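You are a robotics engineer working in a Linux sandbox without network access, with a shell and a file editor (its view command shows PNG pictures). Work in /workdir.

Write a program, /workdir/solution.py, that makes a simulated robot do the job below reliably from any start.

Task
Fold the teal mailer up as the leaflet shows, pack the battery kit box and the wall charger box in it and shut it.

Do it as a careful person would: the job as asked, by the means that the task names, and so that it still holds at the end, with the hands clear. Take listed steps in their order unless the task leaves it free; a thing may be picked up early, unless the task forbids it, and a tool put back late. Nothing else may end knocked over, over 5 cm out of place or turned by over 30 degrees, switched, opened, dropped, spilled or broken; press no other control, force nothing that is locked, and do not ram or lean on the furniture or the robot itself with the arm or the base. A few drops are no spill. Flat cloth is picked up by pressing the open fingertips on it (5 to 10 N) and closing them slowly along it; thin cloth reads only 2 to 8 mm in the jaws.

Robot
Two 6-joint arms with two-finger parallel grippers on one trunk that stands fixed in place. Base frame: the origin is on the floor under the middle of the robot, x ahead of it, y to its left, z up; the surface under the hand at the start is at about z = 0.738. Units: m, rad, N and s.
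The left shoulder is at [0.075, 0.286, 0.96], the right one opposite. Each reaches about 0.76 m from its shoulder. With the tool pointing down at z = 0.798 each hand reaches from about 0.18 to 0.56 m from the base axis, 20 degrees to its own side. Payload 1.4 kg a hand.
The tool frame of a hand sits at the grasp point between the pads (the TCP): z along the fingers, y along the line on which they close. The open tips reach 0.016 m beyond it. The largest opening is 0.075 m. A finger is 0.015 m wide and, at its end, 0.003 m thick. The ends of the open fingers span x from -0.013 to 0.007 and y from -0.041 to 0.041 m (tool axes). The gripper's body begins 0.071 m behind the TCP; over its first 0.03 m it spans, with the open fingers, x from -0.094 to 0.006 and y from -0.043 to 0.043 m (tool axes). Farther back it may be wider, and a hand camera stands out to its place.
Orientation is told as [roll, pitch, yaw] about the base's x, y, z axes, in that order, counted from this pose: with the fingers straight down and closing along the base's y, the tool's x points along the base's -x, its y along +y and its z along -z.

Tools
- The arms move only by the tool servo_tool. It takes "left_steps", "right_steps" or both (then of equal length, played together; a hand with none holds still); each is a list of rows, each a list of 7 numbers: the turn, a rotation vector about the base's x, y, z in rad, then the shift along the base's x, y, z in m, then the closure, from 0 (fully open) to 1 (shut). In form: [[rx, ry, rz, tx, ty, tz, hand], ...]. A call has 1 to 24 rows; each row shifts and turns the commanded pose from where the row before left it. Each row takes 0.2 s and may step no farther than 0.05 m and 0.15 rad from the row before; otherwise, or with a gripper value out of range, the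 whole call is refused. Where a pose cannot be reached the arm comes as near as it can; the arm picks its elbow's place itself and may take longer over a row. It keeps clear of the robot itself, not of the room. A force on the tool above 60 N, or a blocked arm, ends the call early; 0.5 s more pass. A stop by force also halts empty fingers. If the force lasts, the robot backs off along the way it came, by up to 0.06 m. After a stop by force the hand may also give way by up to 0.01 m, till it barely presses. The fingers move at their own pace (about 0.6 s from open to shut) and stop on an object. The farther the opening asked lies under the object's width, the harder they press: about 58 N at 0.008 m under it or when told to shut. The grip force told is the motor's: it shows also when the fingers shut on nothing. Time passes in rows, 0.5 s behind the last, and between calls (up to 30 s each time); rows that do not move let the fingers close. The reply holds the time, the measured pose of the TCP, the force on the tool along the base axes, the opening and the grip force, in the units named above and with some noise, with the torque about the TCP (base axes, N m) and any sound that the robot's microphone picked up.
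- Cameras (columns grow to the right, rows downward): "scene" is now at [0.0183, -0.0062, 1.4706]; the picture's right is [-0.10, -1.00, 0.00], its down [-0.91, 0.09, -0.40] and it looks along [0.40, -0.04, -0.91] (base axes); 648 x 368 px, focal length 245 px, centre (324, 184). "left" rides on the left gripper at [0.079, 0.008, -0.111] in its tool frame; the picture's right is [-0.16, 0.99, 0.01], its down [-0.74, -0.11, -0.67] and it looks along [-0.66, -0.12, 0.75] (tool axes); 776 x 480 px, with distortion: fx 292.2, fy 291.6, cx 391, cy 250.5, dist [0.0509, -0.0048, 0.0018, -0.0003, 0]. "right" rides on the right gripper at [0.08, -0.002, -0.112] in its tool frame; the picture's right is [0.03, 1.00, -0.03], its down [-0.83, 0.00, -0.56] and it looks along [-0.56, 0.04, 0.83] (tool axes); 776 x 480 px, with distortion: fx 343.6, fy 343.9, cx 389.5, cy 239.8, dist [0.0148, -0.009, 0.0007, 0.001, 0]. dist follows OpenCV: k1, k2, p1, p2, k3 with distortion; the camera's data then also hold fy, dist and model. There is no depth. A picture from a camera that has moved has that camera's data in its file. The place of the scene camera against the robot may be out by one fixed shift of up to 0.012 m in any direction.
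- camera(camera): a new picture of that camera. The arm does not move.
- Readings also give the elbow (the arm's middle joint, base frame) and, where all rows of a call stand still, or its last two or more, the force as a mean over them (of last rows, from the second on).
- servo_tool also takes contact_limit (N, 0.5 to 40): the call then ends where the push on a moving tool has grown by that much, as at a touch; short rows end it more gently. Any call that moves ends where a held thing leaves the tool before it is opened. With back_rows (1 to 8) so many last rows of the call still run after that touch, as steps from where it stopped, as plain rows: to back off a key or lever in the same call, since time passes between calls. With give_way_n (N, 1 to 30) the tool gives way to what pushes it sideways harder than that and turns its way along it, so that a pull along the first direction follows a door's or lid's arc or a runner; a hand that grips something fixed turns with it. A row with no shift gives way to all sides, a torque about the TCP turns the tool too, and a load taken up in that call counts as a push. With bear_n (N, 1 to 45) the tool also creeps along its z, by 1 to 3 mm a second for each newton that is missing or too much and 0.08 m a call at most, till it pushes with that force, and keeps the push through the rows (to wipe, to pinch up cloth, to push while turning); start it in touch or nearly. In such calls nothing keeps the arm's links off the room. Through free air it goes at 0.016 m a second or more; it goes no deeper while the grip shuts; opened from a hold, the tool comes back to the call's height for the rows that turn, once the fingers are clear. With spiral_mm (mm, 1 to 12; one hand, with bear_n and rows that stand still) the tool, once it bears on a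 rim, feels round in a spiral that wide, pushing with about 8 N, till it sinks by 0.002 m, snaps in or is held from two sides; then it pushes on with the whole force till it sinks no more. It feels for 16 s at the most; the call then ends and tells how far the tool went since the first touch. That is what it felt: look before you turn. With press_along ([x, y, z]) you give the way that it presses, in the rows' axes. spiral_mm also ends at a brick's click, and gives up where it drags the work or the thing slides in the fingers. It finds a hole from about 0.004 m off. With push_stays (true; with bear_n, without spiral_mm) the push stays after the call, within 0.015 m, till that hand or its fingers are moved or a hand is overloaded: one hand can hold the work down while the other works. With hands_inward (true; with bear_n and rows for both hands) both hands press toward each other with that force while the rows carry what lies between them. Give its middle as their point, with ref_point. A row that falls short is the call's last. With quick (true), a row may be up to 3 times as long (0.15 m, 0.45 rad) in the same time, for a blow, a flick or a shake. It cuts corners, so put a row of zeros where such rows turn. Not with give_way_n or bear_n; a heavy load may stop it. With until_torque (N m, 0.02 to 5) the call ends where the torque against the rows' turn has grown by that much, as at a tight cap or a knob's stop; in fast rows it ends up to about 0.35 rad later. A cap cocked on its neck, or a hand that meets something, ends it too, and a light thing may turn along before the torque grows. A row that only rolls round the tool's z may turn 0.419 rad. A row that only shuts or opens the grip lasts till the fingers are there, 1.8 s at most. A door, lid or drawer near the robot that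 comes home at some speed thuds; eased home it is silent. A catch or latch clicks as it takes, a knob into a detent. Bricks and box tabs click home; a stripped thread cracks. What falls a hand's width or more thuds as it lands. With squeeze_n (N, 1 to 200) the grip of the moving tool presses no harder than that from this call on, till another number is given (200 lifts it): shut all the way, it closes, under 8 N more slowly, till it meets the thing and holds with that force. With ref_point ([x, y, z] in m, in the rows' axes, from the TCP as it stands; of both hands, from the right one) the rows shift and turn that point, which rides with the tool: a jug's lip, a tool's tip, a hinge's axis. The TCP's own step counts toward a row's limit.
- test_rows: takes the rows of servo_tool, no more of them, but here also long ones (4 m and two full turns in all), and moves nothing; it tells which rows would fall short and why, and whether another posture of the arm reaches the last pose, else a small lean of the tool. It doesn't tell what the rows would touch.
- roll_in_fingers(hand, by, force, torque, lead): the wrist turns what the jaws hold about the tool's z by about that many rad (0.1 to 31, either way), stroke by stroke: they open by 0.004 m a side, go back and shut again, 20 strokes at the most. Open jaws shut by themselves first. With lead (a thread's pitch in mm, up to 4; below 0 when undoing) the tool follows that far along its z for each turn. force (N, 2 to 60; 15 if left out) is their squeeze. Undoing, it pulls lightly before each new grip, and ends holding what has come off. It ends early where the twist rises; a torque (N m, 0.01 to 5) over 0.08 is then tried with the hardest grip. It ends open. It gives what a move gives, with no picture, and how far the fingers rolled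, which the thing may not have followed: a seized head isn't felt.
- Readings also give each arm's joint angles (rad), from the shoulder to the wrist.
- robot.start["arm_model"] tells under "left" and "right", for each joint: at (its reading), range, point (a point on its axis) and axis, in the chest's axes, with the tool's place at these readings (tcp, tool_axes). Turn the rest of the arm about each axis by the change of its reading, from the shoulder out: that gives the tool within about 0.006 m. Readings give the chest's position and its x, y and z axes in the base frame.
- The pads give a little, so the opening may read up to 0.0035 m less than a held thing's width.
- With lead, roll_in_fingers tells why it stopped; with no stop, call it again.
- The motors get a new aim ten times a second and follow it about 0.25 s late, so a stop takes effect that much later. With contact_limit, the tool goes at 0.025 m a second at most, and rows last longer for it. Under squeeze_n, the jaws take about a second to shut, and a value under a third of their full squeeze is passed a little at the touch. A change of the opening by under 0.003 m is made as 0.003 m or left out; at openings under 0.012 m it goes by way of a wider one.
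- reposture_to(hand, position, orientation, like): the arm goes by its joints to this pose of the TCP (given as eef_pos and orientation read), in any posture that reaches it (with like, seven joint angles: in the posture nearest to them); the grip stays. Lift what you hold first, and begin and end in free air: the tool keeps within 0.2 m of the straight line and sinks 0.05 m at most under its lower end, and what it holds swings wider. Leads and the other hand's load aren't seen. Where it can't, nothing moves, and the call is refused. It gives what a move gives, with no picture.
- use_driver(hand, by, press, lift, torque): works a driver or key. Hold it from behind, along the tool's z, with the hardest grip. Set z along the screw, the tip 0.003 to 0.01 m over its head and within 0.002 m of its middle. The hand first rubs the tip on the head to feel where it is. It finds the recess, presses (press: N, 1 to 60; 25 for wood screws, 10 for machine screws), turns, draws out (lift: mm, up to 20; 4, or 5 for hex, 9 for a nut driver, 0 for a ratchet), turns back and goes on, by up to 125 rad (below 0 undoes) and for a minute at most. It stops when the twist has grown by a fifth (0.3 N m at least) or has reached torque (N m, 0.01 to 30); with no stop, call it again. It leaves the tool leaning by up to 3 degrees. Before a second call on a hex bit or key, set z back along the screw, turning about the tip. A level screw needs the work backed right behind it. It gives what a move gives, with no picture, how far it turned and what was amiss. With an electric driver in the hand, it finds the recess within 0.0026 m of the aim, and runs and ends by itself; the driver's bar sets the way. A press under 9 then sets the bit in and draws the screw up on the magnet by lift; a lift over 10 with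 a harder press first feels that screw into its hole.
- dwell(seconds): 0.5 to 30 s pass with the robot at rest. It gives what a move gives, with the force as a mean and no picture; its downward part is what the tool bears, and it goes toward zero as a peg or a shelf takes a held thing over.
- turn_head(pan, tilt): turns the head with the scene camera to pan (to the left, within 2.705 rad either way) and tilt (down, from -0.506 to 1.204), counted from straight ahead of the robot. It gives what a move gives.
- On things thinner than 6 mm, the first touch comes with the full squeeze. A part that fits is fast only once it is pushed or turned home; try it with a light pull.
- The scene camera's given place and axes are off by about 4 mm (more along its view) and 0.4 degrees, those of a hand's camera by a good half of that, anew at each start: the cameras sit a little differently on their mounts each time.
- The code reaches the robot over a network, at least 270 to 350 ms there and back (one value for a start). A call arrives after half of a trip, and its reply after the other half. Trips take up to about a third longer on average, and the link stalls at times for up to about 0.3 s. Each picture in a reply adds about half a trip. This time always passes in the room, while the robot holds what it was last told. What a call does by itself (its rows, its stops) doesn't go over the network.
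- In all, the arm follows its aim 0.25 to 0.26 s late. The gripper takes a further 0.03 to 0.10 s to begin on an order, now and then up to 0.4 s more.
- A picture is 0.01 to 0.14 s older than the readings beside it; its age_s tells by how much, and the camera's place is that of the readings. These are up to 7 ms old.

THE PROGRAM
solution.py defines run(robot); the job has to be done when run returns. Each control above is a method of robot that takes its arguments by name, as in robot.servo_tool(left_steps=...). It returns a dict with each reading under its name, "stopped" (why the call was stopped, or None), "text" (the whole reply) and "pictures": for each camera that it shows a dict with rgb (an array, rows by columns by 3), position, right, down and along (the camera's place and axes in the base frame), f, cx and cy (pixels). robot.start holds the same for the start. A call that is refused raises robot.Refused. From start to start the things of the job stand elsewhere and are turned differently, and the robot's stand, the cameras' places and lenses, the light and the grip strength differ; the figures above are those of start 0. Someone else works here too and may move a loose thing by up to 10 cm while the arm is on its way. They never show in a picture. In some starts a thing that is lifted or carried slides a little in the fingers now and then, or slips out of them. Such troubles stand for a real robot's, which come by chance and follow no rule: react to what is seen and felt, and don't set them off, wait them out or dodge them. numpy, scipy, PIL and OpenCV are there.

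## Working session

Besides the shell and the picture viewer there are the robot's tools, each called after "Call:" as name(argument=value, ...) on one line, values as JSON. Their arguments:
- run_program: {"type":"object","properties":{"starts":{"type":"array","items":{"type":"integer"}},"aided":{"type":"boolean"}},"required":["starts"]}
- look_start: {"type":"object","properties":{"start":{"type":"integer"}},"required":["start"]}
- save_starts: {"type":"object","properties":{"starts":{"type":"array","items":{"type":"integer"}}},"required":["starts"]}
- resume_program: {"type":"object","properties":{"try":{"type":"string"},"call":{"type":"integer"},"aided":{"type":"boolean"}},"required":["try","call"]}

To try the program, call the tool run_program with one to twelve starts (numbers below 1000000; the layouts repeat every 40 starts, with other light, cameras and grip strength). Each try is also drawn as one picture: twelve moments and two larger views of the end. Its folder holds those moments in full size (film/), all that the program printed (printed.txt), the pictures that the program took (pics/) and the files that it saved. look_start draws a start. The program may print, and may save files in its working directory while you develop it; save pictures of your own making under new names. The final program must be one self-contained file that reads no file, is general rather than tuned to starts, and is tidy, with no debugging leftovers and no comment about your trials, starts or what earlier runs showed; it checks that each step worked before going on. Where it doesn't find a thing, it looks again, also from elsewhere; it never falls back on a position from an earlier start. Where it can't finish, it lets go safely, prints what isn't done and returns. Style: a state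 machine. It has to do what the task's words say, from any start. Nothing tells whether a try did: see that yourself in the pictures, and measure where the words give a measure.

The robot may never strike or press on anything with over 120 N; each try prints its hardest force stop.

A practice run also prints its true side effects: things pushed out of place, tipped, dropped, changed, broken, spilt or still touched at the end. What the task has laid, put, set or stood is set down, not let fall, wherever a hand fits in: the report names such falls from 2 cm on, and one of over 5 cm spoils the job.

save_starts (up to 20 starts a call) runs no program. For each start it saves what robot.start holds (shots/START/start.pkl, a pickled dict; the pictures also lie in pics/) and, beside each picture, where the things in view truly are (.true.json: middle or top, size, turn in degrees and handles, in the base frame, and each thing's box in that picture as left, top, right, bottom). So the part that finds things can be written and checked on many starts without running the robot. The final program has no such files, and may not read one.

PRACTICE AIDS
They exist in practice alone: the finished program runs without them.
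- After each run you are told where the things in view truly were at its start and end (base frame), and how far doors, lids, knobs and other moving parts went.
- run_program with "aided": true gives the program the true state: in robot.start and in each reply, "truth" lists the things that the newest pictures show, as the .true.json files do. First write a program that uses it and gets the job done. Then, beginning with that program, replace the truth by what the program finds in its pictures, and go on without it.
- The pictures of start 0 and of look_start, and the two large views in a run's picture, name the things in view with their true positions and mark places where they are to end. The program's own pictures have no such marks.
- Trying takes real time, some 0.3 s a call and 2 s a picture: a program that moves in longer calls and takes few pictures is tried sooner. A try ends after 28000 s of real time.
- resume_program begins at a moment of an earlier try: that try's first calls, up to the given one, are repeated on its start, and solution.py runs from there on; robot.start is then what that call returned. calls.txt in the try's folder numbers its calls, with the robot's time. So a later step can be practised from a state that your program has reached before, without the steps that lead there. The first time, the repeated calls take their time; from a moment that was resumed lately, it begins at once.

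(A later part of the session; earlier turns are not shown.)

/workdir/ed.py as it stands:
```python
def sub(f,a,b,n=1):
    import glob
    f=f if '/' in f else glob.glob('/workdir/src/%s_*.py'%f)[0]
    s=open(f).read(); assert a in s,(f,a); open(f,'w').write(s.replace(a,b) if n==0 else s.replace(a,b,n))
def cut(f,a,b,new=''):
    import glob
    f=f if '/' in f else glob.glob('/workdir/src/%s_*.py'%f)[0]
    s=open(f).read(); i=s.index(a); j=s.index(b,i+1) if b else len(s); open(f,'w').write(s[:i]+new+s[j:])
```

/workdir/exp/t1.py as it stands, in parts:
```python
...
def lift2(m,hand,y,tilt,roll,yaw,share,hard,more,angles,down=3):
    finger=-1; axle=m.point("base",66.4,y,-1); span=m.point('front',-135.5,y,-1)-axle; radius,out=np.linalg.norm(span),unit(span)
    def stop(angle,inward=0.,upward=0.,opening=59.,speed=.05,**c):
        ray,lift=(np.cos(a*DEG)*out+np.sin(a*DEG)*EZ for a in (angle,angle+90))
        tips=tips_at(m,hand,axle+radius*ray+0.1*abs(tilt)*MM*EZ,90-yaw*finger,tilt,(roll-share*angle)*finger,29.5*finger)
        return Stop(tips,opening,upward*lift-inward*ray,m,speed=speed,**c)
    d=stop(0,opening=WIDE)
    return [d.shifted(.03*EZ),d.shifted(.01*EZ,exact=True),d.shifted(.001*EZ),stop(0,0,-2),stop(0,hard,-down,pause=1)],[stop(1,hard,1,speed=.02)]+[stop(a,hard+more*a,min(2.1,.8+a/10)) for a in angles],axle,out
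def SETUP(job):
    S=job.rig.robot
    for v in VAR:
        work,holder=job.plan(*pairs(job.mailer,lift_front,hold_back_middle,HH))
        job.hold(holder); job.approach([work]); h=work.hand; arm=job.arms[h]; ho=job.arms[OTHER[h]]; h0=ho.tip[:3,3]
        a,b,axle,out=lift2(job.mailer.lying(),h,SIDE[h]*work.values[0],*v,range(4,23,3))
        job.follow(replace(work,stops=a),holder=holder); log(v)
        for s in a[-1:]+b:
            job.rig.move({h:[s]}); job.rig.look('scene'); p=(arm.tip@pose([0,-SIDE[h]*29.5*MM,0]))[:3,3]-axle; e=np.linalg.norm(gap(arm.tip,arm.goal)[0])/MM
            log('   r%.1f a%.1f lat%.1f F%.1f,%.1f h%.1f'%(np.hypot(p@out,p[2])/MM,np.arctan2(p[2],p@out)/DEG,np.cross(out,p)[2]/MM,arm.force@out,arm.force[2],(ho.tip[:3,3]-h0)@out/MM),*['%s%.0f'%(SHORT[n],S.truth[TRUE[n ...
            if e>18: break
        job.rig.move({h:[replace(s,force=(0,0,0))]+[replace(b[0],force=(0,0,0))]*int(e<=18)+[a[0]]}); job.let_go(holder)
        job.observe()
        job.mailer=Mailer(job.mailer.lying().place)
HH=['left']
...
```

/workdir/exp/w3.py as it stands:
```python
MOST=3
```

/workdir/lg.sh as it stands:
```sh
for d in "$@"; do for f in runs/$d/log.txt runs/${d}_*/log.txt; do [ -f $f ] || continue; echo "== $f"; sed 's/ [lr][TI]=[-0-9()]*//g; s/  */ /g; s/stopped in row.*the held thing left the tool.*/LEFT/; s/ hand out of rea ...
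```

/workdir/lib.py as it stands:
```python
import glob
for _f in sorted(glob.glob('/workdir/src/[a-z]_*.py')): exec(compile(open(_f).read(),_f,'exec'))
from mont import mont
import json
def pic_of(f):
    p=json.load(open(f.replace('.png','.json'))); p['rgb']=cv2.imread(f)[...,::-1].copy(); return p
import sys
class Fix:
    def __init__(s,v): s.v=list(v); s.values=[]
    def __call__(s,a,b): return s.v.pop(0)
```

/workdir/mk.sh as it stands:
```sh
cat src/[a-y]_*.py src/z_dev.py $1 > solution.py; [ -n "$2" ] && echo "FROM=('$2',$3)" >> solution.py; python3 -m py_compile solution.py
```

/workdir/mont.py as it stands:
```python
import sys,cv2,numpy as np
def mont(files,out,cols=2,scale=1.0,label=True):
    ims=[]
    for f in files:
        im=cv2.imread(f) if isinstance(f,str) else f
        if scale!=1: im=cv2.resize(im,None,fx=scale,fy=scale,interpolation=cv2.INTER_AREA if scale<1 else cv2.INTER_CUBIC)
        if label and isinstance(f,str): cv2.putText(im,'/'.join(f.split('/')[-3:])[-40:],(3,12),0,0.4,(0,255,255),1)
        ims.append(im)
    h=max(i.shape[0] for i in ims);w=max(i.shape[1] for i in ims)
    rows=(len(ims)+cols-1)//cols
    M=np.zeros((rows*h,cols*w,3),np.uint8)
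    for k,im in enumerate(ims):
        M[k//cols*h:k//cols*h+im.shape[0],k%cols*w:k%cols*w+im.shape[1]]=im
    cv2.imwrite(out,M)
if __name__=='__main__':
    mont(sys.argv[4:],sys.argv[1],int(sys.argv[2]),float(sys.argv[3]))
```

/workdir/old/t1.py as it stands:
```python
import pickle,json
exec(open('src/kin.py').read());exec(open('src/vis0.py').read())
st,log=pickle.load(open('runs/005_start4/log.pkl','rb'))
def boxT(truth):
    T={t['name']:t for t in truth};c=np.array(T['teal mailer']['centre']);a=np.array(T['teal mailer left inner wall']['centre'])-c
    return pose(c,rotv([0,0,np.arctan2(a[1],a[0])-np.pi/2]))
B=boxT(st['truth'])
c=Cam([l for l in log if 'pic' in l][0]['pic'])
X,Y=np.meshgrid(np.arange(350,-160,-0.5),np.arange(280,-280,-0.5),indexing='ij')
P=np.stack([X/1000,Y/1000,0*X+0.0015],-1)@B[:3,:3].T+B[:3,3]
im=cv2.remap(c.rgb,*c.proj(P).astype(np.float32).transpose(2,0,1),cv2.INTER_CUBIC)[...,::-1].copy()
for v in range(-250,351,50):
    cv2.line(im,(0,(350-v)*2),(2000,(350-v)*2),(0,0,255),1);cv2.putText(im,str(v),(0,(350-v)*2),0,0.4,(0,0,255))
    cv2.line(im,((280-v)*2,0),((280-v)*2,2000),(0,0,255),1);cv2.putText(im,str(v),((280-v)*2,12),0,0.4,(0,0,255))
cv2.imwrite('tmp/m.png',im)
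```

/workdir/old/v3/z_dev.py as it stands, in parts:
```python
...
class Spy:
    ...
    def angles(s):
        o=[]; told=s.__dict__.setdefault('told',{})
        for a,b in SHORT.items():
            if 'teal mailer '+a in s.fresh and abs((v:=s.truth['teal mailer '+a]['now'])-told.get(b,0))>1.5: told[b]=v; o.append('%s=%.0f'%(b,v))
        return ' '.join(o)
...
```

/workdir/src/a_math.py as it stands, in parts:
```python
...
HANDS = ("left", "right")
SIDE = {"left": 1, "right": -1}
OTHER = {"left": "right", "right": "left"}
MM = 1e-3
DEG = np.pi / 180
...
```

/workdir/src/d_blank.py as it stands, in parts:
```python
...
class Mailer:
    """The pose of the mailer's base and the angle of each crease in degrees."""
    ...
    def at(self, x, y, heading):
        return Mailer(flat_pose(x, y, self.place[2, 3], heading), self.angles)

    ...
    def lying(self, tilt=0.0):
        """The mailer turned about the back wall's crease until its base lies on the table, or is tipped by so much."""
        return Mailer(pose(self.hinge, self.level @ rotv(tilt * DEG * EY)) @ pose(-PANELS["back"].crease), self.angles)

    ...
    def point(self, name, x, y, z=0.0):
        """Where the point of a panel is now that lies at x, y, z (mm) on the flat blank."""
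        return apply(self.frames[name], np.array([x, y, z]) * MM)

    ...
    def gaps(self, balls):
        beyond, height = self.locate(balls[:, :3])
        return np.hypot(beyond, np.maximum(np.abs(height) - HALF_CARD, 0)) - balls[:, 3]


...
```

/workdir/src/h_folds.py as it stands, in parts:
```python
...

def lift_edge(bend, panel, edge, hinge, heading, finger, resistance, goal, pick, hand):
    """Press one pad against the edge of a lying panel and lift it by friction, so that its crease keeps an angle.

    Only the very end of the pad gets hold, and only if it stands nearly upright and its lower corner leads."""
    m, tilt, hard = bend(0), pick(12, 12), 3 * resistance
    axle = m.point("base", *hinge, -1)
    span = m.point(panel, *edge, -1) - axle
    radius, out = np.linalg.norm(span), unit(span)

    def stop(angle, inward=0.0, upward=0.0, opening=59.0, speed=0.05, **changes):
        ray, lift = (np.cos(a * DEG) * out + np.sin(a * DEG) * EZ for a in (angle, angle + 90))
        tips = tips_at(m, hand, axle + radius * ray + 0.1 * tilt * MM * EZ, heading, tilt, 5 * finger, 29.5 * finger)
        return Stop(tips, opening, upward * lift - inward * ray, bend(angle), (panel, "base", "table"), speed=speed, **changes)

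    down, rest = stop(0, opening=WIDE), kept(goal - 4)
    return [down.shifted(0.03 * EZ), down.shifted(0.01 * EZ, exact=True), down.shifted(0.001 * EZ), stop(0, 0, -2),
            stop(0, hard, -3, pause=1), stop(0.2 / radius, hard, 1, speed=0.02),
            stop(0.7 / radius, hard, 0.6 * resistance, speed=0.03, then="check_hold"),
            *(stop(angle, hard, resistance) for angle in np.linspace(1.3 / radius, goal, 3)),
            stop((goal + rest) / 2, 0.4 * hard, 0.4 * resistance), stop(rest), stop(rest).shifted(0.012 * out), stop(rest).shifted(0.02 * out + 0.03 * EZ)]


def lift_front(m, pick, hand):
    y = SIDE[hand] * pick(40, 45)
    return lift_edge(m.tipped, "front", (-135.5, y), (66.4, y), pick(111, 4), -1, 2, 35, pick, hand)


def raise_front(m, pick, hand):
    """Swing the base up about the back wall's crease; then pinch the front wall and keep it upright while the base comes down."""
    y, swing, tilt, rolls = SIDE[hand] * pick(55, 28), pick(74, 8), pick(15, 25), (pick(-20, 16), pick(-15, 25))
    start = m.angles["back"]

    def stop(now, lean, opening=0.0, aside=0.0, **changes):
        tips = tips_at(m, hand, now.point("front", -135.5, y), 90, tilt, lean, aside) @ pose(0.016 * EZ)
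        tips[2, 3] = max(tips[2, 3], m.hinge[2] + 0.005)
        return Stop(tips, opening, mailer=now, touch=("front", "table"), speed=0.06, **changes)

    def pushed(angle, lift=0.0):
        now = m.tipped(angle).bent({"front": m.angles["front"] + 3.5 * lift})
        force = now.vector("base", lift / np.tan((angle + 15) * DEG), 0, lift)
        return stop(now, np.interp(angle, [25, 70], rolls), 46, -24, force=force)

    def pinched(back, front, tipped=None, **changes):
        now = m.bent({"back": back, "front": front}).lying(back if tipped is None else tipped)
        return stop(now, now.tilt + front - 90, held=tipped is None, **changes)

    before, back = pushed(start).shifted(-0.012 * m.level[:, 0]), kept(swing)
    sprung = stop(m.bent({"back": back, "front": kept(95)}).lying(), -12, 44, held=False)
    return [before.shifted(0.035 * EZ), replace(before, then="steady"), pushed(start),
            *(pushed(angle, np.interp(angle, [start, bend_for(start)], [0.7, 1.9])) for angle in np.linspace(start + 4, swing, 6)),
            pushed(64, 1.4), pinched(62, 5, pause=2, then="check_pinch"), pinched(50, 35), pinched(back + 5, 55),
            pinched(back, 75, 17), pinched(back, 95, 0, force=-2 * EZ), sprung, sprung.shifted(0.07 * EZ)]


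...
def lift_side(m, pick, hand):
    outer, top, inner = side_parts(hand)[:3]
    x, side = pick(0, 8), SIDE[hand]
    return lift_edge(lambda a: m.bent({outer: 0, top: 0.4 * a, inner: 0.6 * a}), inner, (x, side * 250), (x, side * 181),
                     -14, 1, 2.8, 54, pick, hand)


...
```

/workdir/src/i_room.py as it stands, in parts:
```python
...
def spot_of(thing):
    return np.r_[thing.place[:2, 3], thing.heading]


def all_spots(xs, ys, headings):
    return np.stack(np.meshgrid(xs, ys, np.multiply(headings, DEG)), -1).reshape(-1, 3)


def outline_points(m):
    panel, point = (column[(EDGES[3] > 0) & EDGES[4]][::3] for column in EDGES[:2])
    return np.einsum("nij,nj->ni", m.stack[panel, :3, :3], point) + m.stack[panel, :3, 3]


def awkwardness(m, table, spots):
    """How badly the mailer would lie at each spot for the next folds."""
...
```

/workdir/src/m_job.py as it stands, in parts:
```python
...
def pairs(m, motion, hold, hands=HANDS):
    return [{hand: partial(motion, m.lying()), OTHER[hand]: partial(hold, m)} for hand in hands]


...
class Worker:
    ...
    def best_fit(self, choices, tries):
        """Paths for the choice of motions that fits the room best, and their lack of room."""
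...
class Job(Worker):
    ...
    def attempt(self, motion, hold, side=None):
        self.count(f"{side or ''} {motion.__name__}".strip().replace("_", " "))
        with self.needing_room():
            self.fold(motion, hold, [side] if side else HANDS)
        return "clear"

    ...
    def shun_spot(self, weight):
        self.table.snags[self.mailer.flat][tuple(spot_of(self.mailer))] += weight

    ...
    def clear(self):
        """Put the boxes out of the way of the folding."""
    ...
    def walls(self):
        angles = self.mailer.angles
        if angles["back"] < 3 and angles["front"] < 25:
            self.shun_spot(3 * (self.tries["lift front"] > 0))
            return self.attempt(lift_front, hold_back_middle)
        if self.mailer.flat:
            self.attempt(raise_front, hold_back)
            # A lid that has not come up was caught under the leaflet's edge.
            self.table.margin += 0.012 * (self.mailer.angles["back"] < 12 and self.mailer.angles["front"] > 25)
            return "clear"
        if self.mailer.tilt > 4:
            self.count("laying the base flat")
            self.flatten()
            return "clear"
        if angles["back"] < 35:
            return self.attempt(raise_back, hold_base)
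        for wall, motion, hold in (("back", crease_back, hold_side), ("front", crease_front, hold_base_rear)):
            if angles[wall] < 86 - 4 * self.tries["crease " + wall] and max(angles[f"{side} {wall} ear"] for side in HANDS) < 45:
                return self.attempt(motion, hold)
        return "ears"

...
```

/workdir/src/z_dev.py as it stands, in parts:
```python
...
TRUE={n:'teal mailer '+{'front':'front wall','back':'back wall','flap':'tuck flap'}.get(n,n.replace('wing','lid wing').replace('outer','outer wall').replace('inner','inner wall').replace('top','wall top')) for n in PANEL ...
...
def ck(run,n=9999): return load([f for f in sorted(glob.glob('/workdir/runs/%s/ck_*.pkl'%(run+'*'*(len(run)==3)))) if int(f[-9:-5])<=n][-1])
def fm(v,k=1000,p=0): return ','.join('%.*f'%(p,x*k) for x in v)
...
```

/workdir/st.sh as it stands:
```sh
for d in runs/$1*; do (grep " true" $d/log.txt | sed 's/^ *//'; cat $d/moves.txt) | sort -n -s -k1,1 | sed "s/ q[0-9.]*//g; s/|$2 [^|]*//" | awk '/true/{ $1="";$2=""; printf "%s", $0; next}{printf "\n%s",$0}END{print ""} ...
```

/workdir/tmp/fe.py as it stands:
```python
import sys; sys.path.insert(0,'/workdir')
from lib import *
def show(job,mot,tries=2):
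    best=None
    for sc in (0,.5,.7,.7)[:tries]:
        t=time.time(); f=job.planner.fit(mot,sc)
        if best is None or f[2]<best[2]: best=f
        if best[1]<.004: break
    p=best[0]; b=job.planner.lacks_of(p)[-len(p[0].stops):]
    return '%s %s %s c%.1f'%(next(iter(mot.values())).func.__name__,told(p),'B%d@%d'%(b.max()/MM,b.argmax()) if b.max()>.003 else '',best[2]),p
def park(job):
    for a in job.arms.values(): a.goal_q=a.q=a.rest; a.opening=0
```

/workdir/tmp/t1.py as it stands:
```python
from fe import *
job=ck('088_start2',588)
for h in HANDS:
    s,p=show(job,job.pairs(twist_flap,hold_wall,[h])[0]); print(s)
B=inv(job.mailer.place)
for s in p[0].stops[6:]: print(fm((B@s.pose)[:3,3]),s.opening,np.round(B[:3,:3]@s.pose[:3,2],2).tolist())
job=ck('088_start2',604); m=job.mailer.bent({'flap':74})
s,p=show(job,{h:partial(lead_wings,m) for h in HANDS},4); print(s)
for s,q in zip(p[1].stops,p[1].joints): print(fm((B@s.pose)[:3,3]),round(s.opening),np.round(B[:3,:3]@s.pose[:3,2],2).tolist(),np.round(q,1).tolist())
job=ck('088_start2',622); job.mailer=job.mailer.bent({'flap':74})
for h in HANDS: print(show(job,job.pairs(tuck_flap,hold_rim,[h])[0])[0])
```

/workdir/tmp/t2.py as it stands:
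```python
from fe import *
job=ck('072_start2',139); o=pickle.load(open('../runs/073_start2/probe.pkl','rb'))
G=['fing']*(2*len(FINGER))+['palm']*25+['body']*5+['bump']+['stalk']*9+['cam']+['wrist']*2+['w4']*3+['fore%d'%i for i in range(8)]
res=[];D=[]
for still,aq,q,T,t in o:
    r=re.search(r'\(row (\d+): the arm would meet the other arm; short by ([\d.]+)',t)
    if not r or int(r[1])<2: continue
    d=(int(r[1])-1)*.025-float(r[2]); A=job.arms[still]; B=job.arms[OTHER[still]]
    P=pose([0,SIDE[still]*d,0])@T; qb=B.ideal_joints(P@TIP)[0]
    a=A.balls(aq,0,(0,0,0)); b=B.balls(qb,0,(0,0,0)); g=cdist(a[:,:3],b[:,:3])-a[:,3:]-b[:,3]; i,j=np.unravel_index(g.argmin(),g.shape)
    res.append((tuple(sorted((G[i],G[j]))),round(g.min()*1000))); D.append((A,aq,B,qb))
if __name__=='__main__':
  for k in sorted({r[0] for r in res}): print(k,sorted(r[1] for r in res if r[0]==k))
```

```bash
cd /workdir && cut -c1-60 runs/130*/log.txt | uniq -f2
```

```text
resumed /workdir/runs/111_start58/ck_0233_.pkl
233 PLAN lift_front l[84,107,24]D3@2 r[106,40,92,-9,1]  2s
(24, 5, 15, 0, 6, 0)
   r203.9 a0.1 lat0.2 F6.7,2.0 h0.6 B-0 F-0
   r204.2 a1.1 lat-0.0 F6.0,-2.6 h0.6 B1 F0
   r204.2 a4.0 lat-0.2 F6.5,-2.6 h0.6 B4 F1
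   r204.1 a6.9 lat-0.1 F7.0,-2.9 h0.5 B6 F2
   r204.0 a10.0 lat-0.2 F6.1,-2.3 h0.5 B9 F4
   r145.7 a24.7 lat-1.8 F-1.0,0.7 h0.5 B0 F0
 262 saw 0.87   0s
262 PLAN lift_front l[84,107,23] r[106,40,92,-9,1]  2s
(24, 5, 15, 0, 6, 0.3)
   r203.9 a0.1 lat1.4 F6.3,2.8 h0.4 B-0 F-0
   r204.4 a1.2 lat1.3 F7.0,-3.5 h0.4 B1 F0
   r204.7 a4.0 lat1.5 F8.5,-3.0 h0.4 B4 F1
   r204.5 a7.1 lat0.9 F9.0,-2.0 h0.3 B6 F2
   r204.6 a10.0 lat1.3 F10.1,-2.0 h0.3 B9 F4
   r204.5 a13.0 lat0.6 F10.8,-2.8 h0.1 B11 F6
   r204.7 a15.8 lat0.8 F11.7,-1.3 h0.2 B13 F7
   r128.1 a49.7 lat-3.5 F-0.6,-0.7 h0.4 B0
 294 saw 0.87   0s
294 PLAN lift_front l[82,107,23] r[106,40,93,-9,2]  2s
(24, 5, 15, -1, 6, 0)
   r204.2 a0.3 lat-0.2 F4.7,1.0 h1.3 B0 F-1
   r203.9 a1.3 lat-0.3 F4.7,-1.3 h1.3 B1 F0
   r203.9 a4.1 lat-0.5 F4.0,-1.8 h1.2 B4 F1
   r203.9 a7.2 lat-0.5 F4.3,-2.0 h1.2 B6 F3
   r204.0 a10.1 lat-0.6 F4.3,-1.5 h1.2 B9 F4
   r163.3 a22.4 lat-4.6 F-0.0,-2.1 h1.4 B0 F0
 322 saw 0.88   0s
322 PLAN lift_front l[83,107,23] r[106,41,94,-11,0]  2s
(24, 5, 4, -1, 6, 0.15)
   r202.6 a0.1 lat0.2 F6.1,0.9 h0.8 B-0 F0
   r202.7 a1.3 lat-0.0 F4.4,-1.0 h0.8 B1 F0
   r202.9 a4.2 lat-0.6 F5.3,-2.6 h0.8 B4 F1
   r203.1 a7.1 lat-0.7 F5.9,-0.7 h0.8 B6 F2
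   r203.1 a10.1 lat-0.8 F5.9,-0.6 h0.7 B9 F4
   r203.1 a13.3 lat-0.9 F5.6,0.2 h0.7 B12 F5
   r158.2 a32.2 lat-6.0 F-0.4,-1.0 h0.8 B0 F-0
 352 saw 0.87   0s
END walls 352 real 223 cpu 12
```

```bash
cd /workdir && python3 - <<'E'
s=open('exp/t1.py').read()
a=s.index("            log('   r%.1f"); b=s.index("            if e>18")
s=s[:a]+"""            B,F=(S.truth[TRUE[n]]['now']*DEG for n in ('back','front')); log('%.0f:%.1f/%.1f'%((B+F)/DEG,p[2]/MM-132.8*np.sin(B)-69.1*np.sin(B+F),np.hypot(p@out,p[2])/MM-200),end=' ')
"""+s[b:]
s=s.replace("range(4,23,3)","np.arange(3,21,1.5)").replace("log(v)","log(v,fm(axle))")
s=s[:s.index('VAR=[')]+"VAR=[(24,5,15,0,6,0),(12,5,20,0,6,0),(12,5,10,0,6,0),(12,5,10,1.4,6,0),(12,5,10,-2,6,0)]\n"
open('exp/t1.py','w').write(s)
E
sh mk.sh exp/t1.py 111_start77 160
```

```text
(no output)
```

Call:
resume_program(try="111_start77", call=160, aided=true)

```text
start 77: the program ran to its end; ended at 628 s after 206 calls; force stops 0; side effects: none; picture: runs/131_start77/film.png
truly, at the start (base frame, m): teal mailer middle [0.38, 0.199, 0.749], turned -46.0 degrees; battery kit box middle [0.652, 0.108, 0.756], turned -69.0 degrees; teal mailer inside top [0.383, 0.202, 0.75], turned -46.0 degrees; wall charger box middle [0.375, -0.105, 0.759], turned 154.0 degrees; teal mailer left outer wall middle [0.281, 0.302, 0.749], turned to 0.0 degrees (shut 90.0, open 0.0); teal mailer left wall top middle [0.255, 0.33, 0.749], turned to 0.0 degrees (shut 90.0, open 0.0); teal mailer left back ear middle [0.359, 0.366, 0.749], turned to 0.0 degrees (shut 90.0, open 0.0); teal mailer left front ear middle [0.215, 0.228, 0.749], turned to -0.0 degrees (shut 90.0, open 0.0); teal mailer back wall middle [0.453, 0.269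, 0.749], turned to -0.0 degrees (shut 90.0, open 0.0); teal mailer left inner wall middle [0.229, 0.357, 0.749], turned to 0.0 degrees (shut 90.0, open 0.0); teal mailer front wall middle [0.308, 0.129, 0.749], turned to 0.0 degrees (shut 90.0, open 0.0); lens ring middle [0.563, -0.353, 0.763], turned -80.0 degrees; lens ring middle [0.572, -0.404, 0.763], turned -80.0 degrees; camera module middle [0.551, -0.29, 0.766], turned -80.0 degrees; teal mailer left lid wing middle [0.441, 0.427, 0.749], turned to 0.0 degrees (shut 90.0, open 0.0); teal mailer lid middle [0.525, 0.338, 0.749], turned to -0.0 degrees (shut 90.0, open 0.0)
truly, at the end (base frame, m): teal mailer middle [0.408, 0.128, 0.752], turned -82.0 degrees; battery kit box middle [0.359, 0.511, 0.756], turned 1.0 degrees; teal mailer inside top [0.412, 0.128, 0.754], turned -82.0 degrees; wall charger box middle [0.426, -0.353, 0.759], turned -180.0 degrees; teal mailer left outer wall middle [0.389, 0.27, 0.753], turned to 0.4 degrees (shut 90.0, open 0.0); teal mailer right outer wall middle [0.427, -0.014, 0.753], turned to 0.7 degrees (shut 90.0, open 0.0); teal mailer left wall top middle [0.384, 0.307, 0.753], turned to -0.0 degrees (shut 90.0, open 0.0); teal mailer right wall top middle [0.432, -0.051, 0.753], turned to 0.2 degrees (shut 90.0, open 0.0); teal mailer right front ear middle [0.327, -0.019, 0.758], turned to 0.3 degrees (shut 90.0, open 0.0); teal mailer left inner wall middle [0.379, 0.344, 0.753], turned to -0.0 degrees (shut 90.0, open 0.0); teal mailer right inner wall middle [0.437, -0.088, 0.754], turned to 0.2 degrees (shut 90.0, open 0.0); teal mailer left front ear middle [0.292, 0.248, 0.758], turned to 0.3 degrees (shut 90.0, open 0.0); teal mailer left back ear middle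 [0.489, 0.275, 0.749], turned to 0.1 degrees (shut 90.0, open 0.0); teal mailer right back ear middle [0.525, 0.007, 0.749], turned to 0.4 degrees (shut 90.0, open 0.0); teal mailer front wall middle [0.308, 0.115, 0.758], turned to 1.0 degrees (shut 90.0, open 0.0); teal mailer back wall middle [0.508, 0.141, 0.749], turned to 3.1 degrees (shut 90.0, open 0.0)
truly, parts that move: teal mailer left outer wall turns from 90 (shut) to 0 (open) degrees: 0 at the start, 0 to 0.4 on the way, 0.4 at the end; teal mailer left wall top turns from 90 (shut) to 0 (open) degrees: 0 at the start, 0 to 0 on the way, -0 at the end; teal mailer left back ear turns from 90 (shut) to 0 (open) degrees: 0 at the start, 0 to 0.2 on the way, 0.1 at the end; teal mailer left front ear turns from 90 (shut) to 0 (open) degrees: -0 at the start, -0.1 to 0.4 on the way, 0.3 at the end; teal mailer back wall turns from 90 (shut) to 0 (open) degrees: -0 at the start, -0 to 18.3 on the way, 3.1 at the end; teal mailer left inner wall turns from 90 (shut) to 0 (open) degrees: 0 at the start, 0 to 0 on the way, -0 at the end; teal mailer front wall turns from 90 (shut) to 0 (open) degrees: 0 at the start, -0.1 to 6.1 on the way, 1 at the end; teal mailer left lid wing turns from 90 (shut) to 0 (open) degrees: 0 at the start, 0 to 0 on the way, 0 at the end
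```

```bash
cd /workdir && cut -c1-260 runs/131*/log.txt | uniq -f2 | grep -v PLAN
```

```text
resumed /workdir/runs/111_start77/ck_0160_.pkl
(24, 5, 15, 0, 6, 0) 453,202,740
-0:1.8/10.4 1:1.6/2.8 3:1.0/2.7 5:1.4/2.5 7:1.4/2.3 8:1.2/2.4 10:1.5/2.3 0:37.6/-3.5 0:55.8/-39.3  197 saw 0.95   0s
(12, 5, 20, 0, 6, 0) 459,184,740
0:0.3/4.3 1:-0.2/3.0 4:-1.2/3.1 5:-0.6/3.0 7:-0.4/3.1 9:-0.4/2.9 11:-0.5/2.9 13:-1.4/3.0 15:-0.4/2.8 16:-0.5/2.3 18:-0.6/2.1 20:-0.4/2.3 22:-1.1/2.1 23:-0.3/2.2  243 saw 0.94   0s
(12, 5, 10, 0, 6, 0) 459,198,740
0:-1.1/6.8 2:-1.6/2.3 4:-2.3/2.0 5:-1.6/2.1 7:-2.1/0.8 9:-1.9/0.6 11:-2.2/0.3 12:-2.0/0.3 14:-2.1/0.2 16:-1.7/-0.2 18:-2.0/-0.1 20:-1.8/-0.3 22:-1.7/-0.6 24:-1.7/-0.7  290 saw 0.94 @407,119/8.1  0s
(12, 5, 10, 1.4, 6, 0) 467,168,740
1:-2.6/4.5 2:-3.9/2.5 5:-4.1/2.2 7:-4.1/2.2 9:-4.2/1.9 11:-3.7/2.0 13:-3.8/1.9 15:-3.3/1.7 15:-3.3/1.7 15:-3.6/1.5 15:-3.3/1.5 15:-3.3/1.5 15:-3.3/1.5  334 saw 0.94   F=5(1) 0s
(12, 5, 10, -2, 6, 0) 466,183,740
2:-3.7/2.4 4:-4.0/1.8 6:-3.3/1.5 7:-3.9/1.0 9:-4.3/0.9 14:-13.8/-1.6 22:-24.5/-14.3  366 saw 0.93   F=6(1) 0s
END walls 366 real 356 cpu 17
```

```bash
cd /workdir && grep -n "ear" src/d_blank.py | head; cat src/f_vtable.py | sed -n 1,70p; cat > tmp/p1.py <<'E'
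from lib import *
np.set_printoptions(precision=3)
for n in (233,287,319):
    job=ck('111_start58',n); m=job.mailer.lying(); o=outline_points(m); print(n,spot_of(m),o[:,0].min(),job.table.gaps(o).min(),job.table.margin)
job=ck('111_start58',181); m=job.mailer.lying(); t=job.table; print(t.snags[True]); t.snags[True].clear()
spots = all_spots(np.arange(0.305, 0.45, 0.01), np.arange(-0.2, 0.4, 0.015), range(-60, 61, 4))
c=awkwardness(m,t,spots)
for h in range(-60,61,8):
    k=np.flatnonzero(np.abs(spots[:,2]/DEG-h)<1); k=k[c[k].argmin()]; o=outline_points(m.at(*spots[k])); print(h,spots[k,:2],'%.1f'%c[k],'%.3f %.3f'%(o[:,0].min(),t.gaps(o).min()))
E
python3 - < tmp/p1.py
```

```text
19:    ear = [(70, 104.9), (133.3, 104.9), (131, 141), (117.7, 166.4), (74, 166.4), (70.8, 163)]
24:                ("front ear", "front", -66.4, 104.9, [(-x, y) for x, y in ear]),
25:                ("back ear", "back", 66.4, 104.9, ear),
154:        """The same box with its x turned end for end if that is nearer to the heading."""


# ---------------------------------------------------------------- the table

def on_grid(points):
    return (np.asarray(points)[..., :2] - GRID[0, 0])[..., ::-1] / CELL


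def distance_to(mask):
    """For each cell of the grid, how far outside the mask it lies in m; below nought inside."""
    outside, inside = (cv2.distanceTransform(part.astype(np.uint8), cv2.DIST_L2, 5) for part in (~mask, mask))
    return np.clip(outside - inside, -200, 200) * CELL


def hull(corners):
    mask = np.zeros(GRID.shape[:2], np.uint8)
    return cv2.fillConvexPoly(mask, cv2.convexHull(np.round(on_grid(corners)).astype(np.int32)), 1) > 0


class Table:
    """What the head's camera shows round the flat blank, as distances: to the table's rim, the leaflet, other things."""

    def __init__(self, view, mailer, cartons):
        self.margin = 0.012
        self.snags = {flat: Counter() for flat in (True, False)}
        self.z = z = mailer.place[2, 3] - HALF_CARD
        shades = np.log(cv2.GaussianBlur(view.image, (0, 0), 0.6) + 15)
        slope = np.hypot(cv2.Sobel(shades, -1, 1, 0), cv2.Sobel(shades, -1, 0, 1)).max(2) / 8
        smooth = distance_to(view.from_above(cv2.medianBlur(slope, 3) < 0.02, z) > 0.5) < -0.007
        light, teal = view.from_above(view.light, z), view.from_above(view.teal, z)
        warmth = view.from_above(shades[..., 0] - shades[..., 2], z)
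        blank = distance_to(np.any([hull(apply(mailer.frames[name], PANELS[name].corners)) for name in NAMES], 0))
        known = np.min([blank] + [distance_to(hull(view.on_level(view.project(carton.points(FLANKS)), z))) - 0.01
                                  for carton in cartons], 0)
        beside = smooth & (blank > 0) & (blank < 0.07)
        labels = cv2.connectedComponents((smooth & (known > 0)).astype(np.uint8))[1]
        patches = [labels == k for k in np.unique(labels[(distance_to(labels == 0) > 0.018) & (GRID[..., 0] > 0.19)])]
        patches = [patch for patch in patches if patch.sum() > 100 and np.median(light[patch]) > 0.8 * np.median(light[beside])
                   and abs(np.median(warmth[patch]) - np.median(warmth[beside])) < 0.15]
        own = np.vstack([GRID[patch] for patch in patches if (patch & beside).any()]
                        + [thing.place[:2, 3] for thing in (mailer, *cartons)])
        tops = [hull(cv2.boxPoints(cv2.minAreaRect(own.astype(np.float32))))] + [hull(GRID[patch]) for patch in patches]
        self.rim = -distance_to(np.maximum.accumulate(distance_to(distance_to(np.any(tops, 0)) < 0.035) < -0.02, 0))
        bare = distance_to(np.any(patches + [known < 0.012], 0))
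        things = distance_to(distance_to((bare > 0.015) & (self.rim > 0)) < -0.013) - 0.013
        pictured = distance_to((teal > 0.2) & (blank > 0.02) & (blank < 0.25) & (self.rim > 0.3)) < -0.012
        board = (bare > 0.017) & (distance_to(pictured) < 0.13)
        self.leaflet = distance_to(hull(GRID[board]) if board.any() else board)
        self.things = distance_to((things < 0) & (self.leaflet > 0.02))
        self.plain = np.min([distance_to(bare > 0.012), self.rim, self.leaflet], 0)

    def gaps(self, points, tall=0.02):
        """How far points lie from the low things and from the leaflet, which leans back."""
        height = points[..., 2] - self.z
        low = sample(self.things, on_grid(points))
        leaflet = sample(self.leaflet, on_grid(points[..., :2] - 0.35 * height[..., None] * unit(points[..., :2])))
        return np.minimum(*(np.where(height < top, aside, np.maximum(aside, height - top))
                            for aside, top in ((low, tall), (leaflet, 0.28))))

    def gap(self, balls, tall=0.02):
        return (self.gaps(balls[None], tall)[0] - balls[:, 3]).min()
233 [ 0.337  0.065 -0.429] 0.15939900888780828 -0.0028124998789280653 0.012
287 [ 0.341  0.111 -0.58 ] 0.15348318953516008 -0.0006249998696148396 0.012
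319 [ 0.345  0.081 -0.549] 0.15924474306137432 0.0 0.012
Counter({(np.float64(0.335), np.float64(0.07000000000000023), np.float64(-0.4188790204786391)): np.float64(0.2516332448638651)})
-60 [0.375 0.13 ] 104.9 0.130 -0.013
-52 [0.375 0.13 ] 52.2 0.142 -0.008
-44 [0.365 0.115] 43.3 0.150 -0.008
-36 [0.345 0.115] 18.0 0.151 0.003
-28 [0.335 0.1  ] 19.2 0.153 0.010
-20 [0.325 0.055] 16.1 0.155 0.004
-12 [0.325 0.04 ] 44.1 0.169 -0.011
-4 [ 0.335 -0.005] 49.5 0.193 -0.013
4 [0.315 0.01 ] 91.7 0.173 -0.012
12 [0.315 0.04 ] 69.2 0.158 -0.013
20 [0.315 0.025] 64.1 0.145 -0.014
28 [0.315 0.025] 98.5 0.133 -0.015
36 [0.325 0.025] 117.5 0.131 -0.017
44 [0.345 0.025] 134.2 0.130 -0.022
52 [0.365 0.01 ] 115.3 0.133 -0.020
60 [ 0.385 -0.005] 81.9 0.141 -0.016
```

```bash
cd /workdir && cat > tmp/e.py <<'E'
from ed import *
cut('h','''def lift_front(m, pick, hand):''','''def raise_front''','''def lift_ear(m, pick, hand):
    """Leave a front ear slightly bent, so that the pad gets a deeper hold at its root."""
    ear, x, side = hand + " front ear", pick(-94, 12), SIDE[hand]
    return lift_edge(lambda a: m.bent({ear: a}), ear, (x, side * 166.4), (x, side * 105), -14, 1, 1, 6, 46, pick, hand)


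def lift_front(m, pick, hand):
    panel, x, y = (hand + " front ear", -132, 118) if m.angles[hand + " front ear"] > 6 else ("front", -135.5, pick(40, 45))
    return lift_edge(m.tipped, panel, (x, SIDE[hand] * y), (66.4, SIDE[hand] * y), pick(111, 4) if panel == "front" else pick(104, 9),
                     -1, 2, 7 if panel == "front" else 4.5, 35, pick, hand)


''')
sub('h','finger, resistance, goal, pick, hand):','finger, resistance, hard, goal, pick, hand):')
sub('h','m, tilt, hard = bend(0), pick(12, 12), 3 * resistance','m, tilt = bend(0), pick(11, 12)')
sub('h','-14, 1, 2.8, 54, pick, hand)','-14, 1, 2.8, 8.4, 54, pick, hand)')
sub('h','(panel, "base", "table"), speed=speed','(panel, "front", "base", "table"), speed=speed')
sub('m','''            self.shun_spot(3 * (self.tries["lift front"] > 0))
            return self.attempt(lift_front, hold_back_middle)
''','''            side = "left" if self.mailer.heading < 0 else "right"
            bent = [side for side in (side, OTHER[side]) if angles[side + " front ear"] > 6]
            if not bent and 2 * self.tries["lift front"] > self.tries[side + " lift ear"]:
                return self.attempt(lift_ear, hold_inside, side)
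            return self.attempt(lift_front, hold_back_middle, *bent[:1])
''')
E
python3 - < tmp/e.py; sh mk.sh exp/w3.py; cat > tmp/p1.py <<'E'
from lib import *
job=ck('111_start77',160); m=Mailer(job.mailer.lying().place); job.things.clear()
for s in ((.402,.11,4),(.402,.11,-3),(.337,.065,-25),(.341,.111,-33),(.358,.184,29),(.36,.1,1),(.36,.0,-3),(.36,.2,-3)):
    n=m.at(s[0],s[1],s[2]*DEG); out=[]
    for h in HANDS:
        out+=[h[0]]+['%.0f'%(job.best_fit(c,1)[1]/MM) for c in (pairs(n,lift_ear,hold_inside,[h]),pairs(n.bent({h+' front ear':13}),lift_front,hold_back_middle,[h]))]
    print(s,*out)
E
python3 - < tmp/p1.py
```

```text
(0.402, 0.11, 4) l -2 0 r -3 1
(0.402, 0.11, -3) l -3 -0 r -1 -2
(0.337, 0.065, -25) l -3 -0 r 33 98
(0.341, 0.111, -33) l -3 4 r 48 117
(0.358, 0.184, 29) l 19 62 r -3 -3
(0.36, 0.1, 1) l 1 1 r 3 1
(0.36, 0.0, -3) l 1 0 r 2 1
(0.36, 0.2, -3) l -0 2 r 2 4
```

```bash
cd /workdir && echo 'MOST=3; UNTIL=lambda job: not job.mailer.flat' > exp/w5.py; sh mk.sh exp/w5.py 111_start58 252
```

```text
(no output)
```

Call:
resume_program(try="111_start58", call=252, aided=true)

```text
start 58: the program ran to its end; ended at 729 s after 88 calls; force stops 0; side effects: none; picture: runs/132_start58/film.png
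truly, at the start (base frame, m): teal mailer middle [0.28, 0.157, 0.733], turned -101.0 degrees; battery kit box middle [0.293, -0.167, 0.74], turned 106.0 degrees; teal mailer inside top [0.284, 0.156, 0.735], turned -101.0 degrees; wall charger box middle [0.395, -0.107, 0.745], turned 139.0 degrees; teal mailer left back ear middle [0.403, 0.271, 0.733], turned to 0.0 degrees (shut 90.0, open 0.0); teal mailer left outer wall middle [0.307, 0.298, 0.733], turned to 0.0 degrees (shut 90.0, open 0.0); lens ring middle [0.436, -0.417, 0.747], turned -83.0 degrees; teal mailer left wall top middle [0.314, 0.335, 0.733], turned to 0.0 degrees (shut 90.0, open 0.0); lens ring middle [0.431, -0.368, 0.747], turned -83.0 degrees; teal mailer back wall middle [0.379, 0.138, 0.733], turned to -0.0 degrees (shut 90.0, open 0.0); teal mailer left inner wall middle [0.321, 0.371, 0.733], turned to 0.0 degrees (shut 90.0, open 0.0); loudspeaker middle [0.487, -0.415, 0.749], turned -83.0 degrees; teal mailer left lid wing middle [0.501, 0.24, 0.733], turned to 0.0 degrees (shut 90.0, open 0.0); teal mailer left front ear middle [0.207, 0.309, 0.733], turned to -0.0 degrees (shut 90.0, open 0.0); camera module middle [0.424, -0.308, 0.749], turned -83.0 degrees; teal mailer lid middle [0.477, 0.119, 0.733], turned to -0.0 degrees (shut 90.0, open 0.0)
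truly, at the end (base frame, m): teal mailer middle [0.352, 0.078, 0.733], turned -121.0 degrees; battery kit box middle [0.33, -0.377, 0.74], turned -90.0 degrees; teal mailer inside top [0.355, 0.076, 0.735], turned -121.0 degrees; wall charger box middle [0.352, -0.497, 0.745], turned 90.0 degrees; teal mailer right lid wing middle [0.451, -0.125, 0.79], turned to 0.2 degrees (shut 90.0, open 0.0); teal mailer left front ear middle [0.345, 0.238, 0.759], turned to 9.9 degrees (shut 90.0, open 0.0); teal mailer right back ear middle [0.366, -0.088, 0.747], turned to 0.0 degrees (shut 90.0, open 0.0); teal mailer front wall middle [0.273, 0.125, 0.756], turned to 41.0 degrees (shut 90.0, open 0.0); teal mailer right outer wall middle [0.279, -0.045, 0.733], turned to 0.1 degrees (shut 90.0, open 0.0); teal mailer lid middle [0.513, -0.019, 0.79], turned to -0.3 degrees (shut 90.0, open 0.0); teal mailer right wall top middle [0.259, -0.078, 0.733], turned to -0.0 degrees (shut 90.0, open 0.0); teal mailer left outer wall middle [0.425, 0.2, 0.733], turned to 0.4 degrees (shut 90.0, open 0.0); teal mailer back wall middle [0.436, 0.027, 0.748], turned to 25.0 degrees (shut 90.0, open 0.0); teal mailer right inner wall middle [0.24, -0.11, 0.733], turned to -0.0 degrees (shut 90.0, open 0.0); teal mailer left wall top middle [0.445, 0.233, 0.734], turned to -0.0 degrees (shut 90.0, open 0.0); teal mailer right front ear middle [0.204, 0.009, 0.755], turned to -0.0 degrees (shut 90.0, open 0.0)
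truly, parts that move: teal mailer left back ear turns from 90 (shut) to 0 (open) degrees: 0 at the start, 0 to 0 on the way, 0 at the end; teal mailer left outer wall turns from 90 (shut) to 0 (open) degrees: 0 at the start, 0 to 1.7 on the way, 0.4 at the end; teal mailer left wall top turns from 90 (shut) to 0 (open) degrees: 0 at the start, 0 to 0 on the way, -0 at the end; teal mailer back wall turns from 90 (shut) to 0 (open) degrees: -0 at the start, -0 to 61.6 on the way, 25 at the end; teal mailer left inner wall turns from 90 (shut) to 0 (open) degrees: 0 at the start, 0 to 0 on the way, -0 at the end; teal mailer left lid wing turns from 90 (shut) to 0 (open) degrees: 0 at the start, 0 to 0.1 on the way, 0.1 at the end; teal mailer left front ear turns from 90 (shut) to 0 (open) degrees: -0 at the start, -0 to 16.5 on the way, 9.9 at the end; teal mailer lid turns from 90 (shut) to 0 (open) degrees: -0 at the start, -0.6 to 0.4 on the way, -0.3 at the end
```

```bash
cd /workdir && sh lg.sh 132
```

```text
== runs/132_start58/log.txt

resumed /workdir/runs/111_start58/ck_0252_.pkl
252 PLAN lift_ear l[-94,11] r[-8,28,73,39,26] > 0.88 lFE=8
270 PLAN lift_front l[101,7] r[110,45,102,-13,-1] > 0.88 B=-0
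289 PLAN lift_front l[105,10] r[111,33,107,-11,-5] > 0.88 tilt7.6 B=7
305 PLAN drag l[30,5] r[34,4] > 0.86 @347,82/-30.6
322 PLAN raise_front l[69,73,0,-6,-21] r[107,66,80,-6,12] > 0.90 @360,75/-31.3 F=41 B=26
END clear 340 real 297 cpu 41
```

```bash
cd /workdir && sh st.sh 132 r | grep '|l' | awk '$1>256 && $1<303' | cut -c1-70
```

```text
258 |l -91,138,13 e-4.6,-0.2,0.2 F-0,-0,2 p0,0,0 w74.7 
262 |l -91,137,15 e-3.9,0.4,0.8 F-1,8,-1 p-0,-6,-1 w59.7 
263 |l -82,154,49 e5.2,-2.2,2.0 F-0,-0,-2 p0,0,0 w59.0 
276 |l -107,113,13 e-3.6,0.1,-1.3 F0,0,2 p0,0,0 w75.0 
280 |l -105,111,15 e-1.9,-0.9,-1.1 F-6,0,-4 p5,-0,1 w59.0 
282 |l -115,111,69 e5.1,-1.2,2.3 F-0,1,-1 p0,0,0 w58.6 
295 |l -105,111,14 e-1.0,-0.0,-0.4 F0,1,0 p0,0,0 w75.0 
296 |l -105,110,17 e-2.2,0.0,-0.5 F-6,-0,-3 p5,0,1 w59.5 
298 |l -117,112,69 e3.7,1.5,1.4 F1,0,-1 p0,0,0 w59.0 
```

```bash
cd /workdir && python3 - <<'E'
s=open('exp/t1.py').read()
s=s.replace("m.point('front',-135.5,y,-1)","m.point('front',-132,y,-1)").replace("SIDE[h]*work.values[0]","SIDE[h]*118").replace("np.arange(3,21,1.5)","np.arange(3,22,3)")
s=s.replace("log('%.0f:%.1f/%.1f'%(","log('e%.0f,%.0f:%.1f/%.1f'%(S.truth[TRUE['left front ear']]['now'],")
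s=s[:s.index('VAR=[')]+"VAR=[(7,5,11,0,4.5,0),(7,5,11,0,7,0),(12,5,18,0,7,0)]\n"
s=s.replace("job.mailer=Mailer(job.mailer.lying().place)","job.mailer=Mailer(job.mailer.lying().place).bent({'left front ear':9})")
open('exp/t2.py','w').write(s)
E
sh mk.sh exp/t2.py 132_start58 270
```

```text
(no output)
```

Call:
resume_program(try="132_start58", call=270, aided=true)

```text
start 58: the program ran to its end; ended at 709 s after 108 calls; force stops 0; side effects: none; picture: runs/133_start58/film.png
truly, at the start (base frame, m): teal mailer middle [0.28, 0.157, 0.733], turned -101.0 degrees; battery kit box middle [0.293, -0.167, 0.74], turned 106.0 degrees; teal mailer inside top [0.284, 0.156, 0.735], turned -101.0 degrees; wall charger box middle [0.395, -0.107, 0.745], turned 139.0 degrees; teal mailer left back ear middle [0.403, 0.271, 0.733], turned to 0.0 degrees (shut 90.0, open 0.0); teal mailer left outer wall middle [0.307, 0.298, 0.733], turned to 0.0 degrees (shut 90.0, open 0.0); lens ring middle [0.436, -0.417, 0.747], turned -83.0 degrees; teal mailer left wall top middle [0.314, 0.335, 0.733], turned to 0.0 degrees (shut 90.0, open 0.0); lens ring middle [0.431, -0.368, 0.747], turned -83.0 degrees; teal mailer back wall middle [0.379, 0.138, 0.733], turned to -0.0 degrees (shut 90.0, open 0.0); teal mailer left inner wall middle [0.321, 0.371, 0.733], turned to 0.0 degrees (shut 90.0, open 0.0); loudspeaker middle [0.487, -0.415, 0.749], turned -83.0 degrees; teal mailer left lid wing middle [0.501, 0.24, 0.733], turned to 0.0 degrees (shut 90.0, open 0.0); teal mailer left front ear middle [0.207, 0.309, 0.733], turned to -0.0 degrees (shut 90.0, open 0.0); camera module middle [0.424, -0.308, 0.749], turned -83.0 degrees; teal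 mailer lid middle [0.477, 0.119, 0.733], turned to -0.0 degrees (shut 90.0, open 0.0)
truly, at the end (base frame, m): teal mailer middle [0.329, 0.068, 0.736], turned -115.0 degrees; battery kit box middle [0.33, -0.377, 0.74], turned -90.0 degrees; teal mailer inside top [0.333, 0.066, 0.737], turned -115.0 degrees; wall charger box middle [0.352, -0.497, 0.745], turned 90.0 degrees; teal mailer left front ear middle [0.295, 0.232, 0.744], turned to 6.7 degrees (shut 90.0, open 0.0); teal mailer right back ear middle [0.363, -0.096, 0.733], turned to 0.1 degrees (shut 90.0, open 0.0); teal mailer right outer wall middle [0.269, -0.062, 0.736], turned to 0.3 degrees (shut 90.0, open 0.0); teal mailer left outer wall middle [0.389, 0.198, 0.736], turned to 0.2 degrees (shut 90.0, open 0.0); teal mailer right wall top middle [0.253, -0.096, 0.736], turned to 0.0 degrees (shut 90.0, open 0.0); teal mailer left wall top middle [0.405, 0.232, 0.736], turned to 0.0 degrees (shut 90.0, open 0.0); teal mailer right inner wall middle [0.237, -0.13, 0.737], turned to 0.0 degrees (shut 90.0, open 0.0); teal mailer left inner wall middle [0.42, 0.266, 0.736], turned to 0.0 degrees (shut 90.0, open 0.0); teal mailer front wall middle [0.237, 0.11, 0.74], turned to -0.2 degrees (shut 90.0, open 0.0); teal mailer right lid wing middle [0.46, -0.128, 0.733], turned to 0.1 degrees (shut 90.0, open 0.0); teal mailer back wall middle [0.421, 0.026, 0.733], turned to 2.4 degrees (shut 90.0, open 0.0); teal mailer right front ear middle [0.182, -0.013, 0.74], turned to -0.0 degrees (shut 90.0, open 0.0)
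truly, parts that move: teal mailer left back ear turns from 90 (shut) to 0 (open) degrees: 0 at the start, 0 to 0 on the way, 0 at the end; teal mailer left outer wall turns from 90 (shut) to 0 (open) degrees: 0 at the start, 0 to 1.9 on the way, 0.2 at the end; teal mailer left wall top turns from 90 (shut) to 0 (open) degrees: 0 at the start, 0 to 0 on the way, 0 at the end; teal mailer back wall turns from 90 (shut) to 0 (open) degrees: -0 at the start, -0 to 20.1 on the way, 2.4 at the end; teal mailer left inner wall turns from 90 (shut) to 0 (open) degrees: 0 at the start, 0 to 0 on the way, 0 at the end; teal mailer left lid wing turns from 90 (shut) to 0 (open) degrees: 0 at the start, 0 to 0 on the way, 0 at the end; teal mailer left front ear turns from 90 (shut) to 0 (open) degrees: -0 at the start, -0 to 23.8 on the way, 6.7 at the end; teal mailer lid turns from 90 (shut) to 0 (open) degrees: -0 at the start, -0 to 0.2 on the way, 0.1 at the end
```

```bash
cd /workdir && cut -c1-260 runs/133*/log.txt | uniq -f2 | grep -v PLAN
```

```text
resumed /workdir/runs/132_start58/ck_0270_.pkl
(7, 5, 11, 0, 4.5, 0) 446,144,722
e7,-0:-0.0/0.1 e9,2:0.1/0.4 e10,4:0.2/0.1 e12,7:0.7/-0.1 e14,11:1.0/-0.2 e16,15:1.6/-0.6 e18,18:1.8/-1.0 e19,22:2.2/-1.1 e19,25:1.8/-1.3  306 saw 0.86   0s
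(7, 5, 11, 0, 7, 0) 447,145,722
e8,0:-2.2/0.2 e8,2:-2.9/0.5 e8,4:-2.6/0.2 e9,7:-2.7/-0.3 e12,11:-1.9/-0.5 e13,15:-1.4/-1.2 e15,19:-2.4/-1.8 e16,22:-1.4/-2.1 e17,26:-1.7/-2.6  341 saw 0.85   0s
(12, 5, 18, 0, 7, 0) 447,145,722
e9,1:-4.3/0.5 e9,2:-4.6/0.7 e9,4:-4.9/0.5 e9,8:-5.1/-0.1 e11,12:-5.1/-0.7 e14,16:-3.9/-1.5 e16,20:-3.6/-2.2 e24,25:-5.5/-4.1 e24,28:-5.6/-6.7  378 saw 0.85   F=5(-0) 0s
END clear 378 real 202 cpu 7
```

```bash
cd /workdir && cat > tmp/e.py <<'E'
from ed import *
sub('h','''pick(111, 4) if panel == "front" else pick(104, 9),
                     -1, 2, 7 if panel == "front" else 4.5, 35, pick, hand)''','''pick(109, 7), -1, 2, 7, 35, pick, hand)''')
sub('h','-14, 1, 1, 6, 46, pick, hand)','-14, 1, 1, 6, 55, pick, hand)')
E
python3 - < tmp/e.py; sh st.sh 111_start58 l | awk '$1>45 && $1<180' | cut -c1-70; grep -n "left the tool" runs/111_start58/log.txt | head -3; grep -c "left the tool" runs/111_*/log.txt
```

```text
46 |r 76,-315,36 e-2.4,-0.8,-1.2 F-1,-1,2 p0,0,0 w75.0
48 |r 77,-315,3 e-1.4,-1.3,-1.4 F-1,-0,2 p0,0,0 w75.0
53 |r 80,-312,58 e1.9,2.3,3.0 F1,-0,-2 p0,0,0 w52.8
60 |r 148,-513,15 e-6.7,0.3,-1.4 F0,0,2 p0,0,0 w52.8
64 |r 153,-514,6 e-1.8,0.4,1.8 F-0,1,3 p0,0,0 w53.0
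66 |r 156,-513,40 e1.8,0.7,0.3 F1,-0,-2 p0,0,0 w62.7
75 |r 164,-238,39 e-1.0,-3.1,-0.9 F1,0,1 p0,0,0 w75.0
79 |r 161,-238,5 e-3.7,-3.0,-2.8 F0,-0,2 p0,0,0 w75.0
84 |r 165,-234,57 e0.1,0.8,-0.1 F0,-1,-0 p0,0,0 w26.6
88 |r 147,-219,179 e1.1,4.0,2.6 F0,-0,-1 p0,0,0 w55.7
107 |r 166,-233,39 e-1.3,-1.4,-0.9 F-0,-0,2 p0,0,0 w75.0
111 |r 167,-232,10 e-0.4,0.8,2.1 F-0,0,0 p0,0,0 w75.0
115 |r 168,-232,58 e0.6,-0.2,0.5 F1,2,0 p0,0,0 w15.4
119 |r 151,-217,177 e2.1,4.2,0.1 F-0,-0,-2 p0,0,0 w56.2
141 |r 148,-212,177 e-0.3,3.0,0.3 F-0,0,-1 p0,0,0 w75.0
158 |r 239,-209,39 e-0.9,-2.1,-0.9 F1,1,2 p0,0,0 w74.7
162 |r 238,-207,8 e-1.0,-0.5,0.5 F0,0,1 p0,0,0 w74.7
164 |r 240,-205,56 e1.2,0.9,-1.3 F-0,0,-2 p0,0,0 w45.0
170 |r 196,-625,18 e-3.3,1.5,-1.4 F1,0,0 p0,0,0 w45.0
174 |r 199,-629,11 e-0.2,-1.4,4.3 F-0,-0,4 p0,0,0 w45.0
176 |r 202,-629,47 e2.4,-1.0,4.1 F-1,-1,-2 p0,0,0 w55.0
4:   [84] stopped in row 5 (right hand): the held thing left the tool; the commanded pose is now the measured one
5:In state clear: stopped in row 5 (right hand): the held thing left the tool; the commanded pose is now the measured one
9:   [115] stopped in row 5 (right hand): the held thing left the tool; the commanded pose is now the measured one
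runs/111_start40/log.txt:0
runs/111_start41/log.txt:0
runs/111_start49/log.txt:1
runs/111_start52/log.txt:0
runs/111_start58/log.txt:4
runs/111_start63/log.txt:1
runs/111_start70/log.txt:1
runs/111_start77/log.txt:2
```

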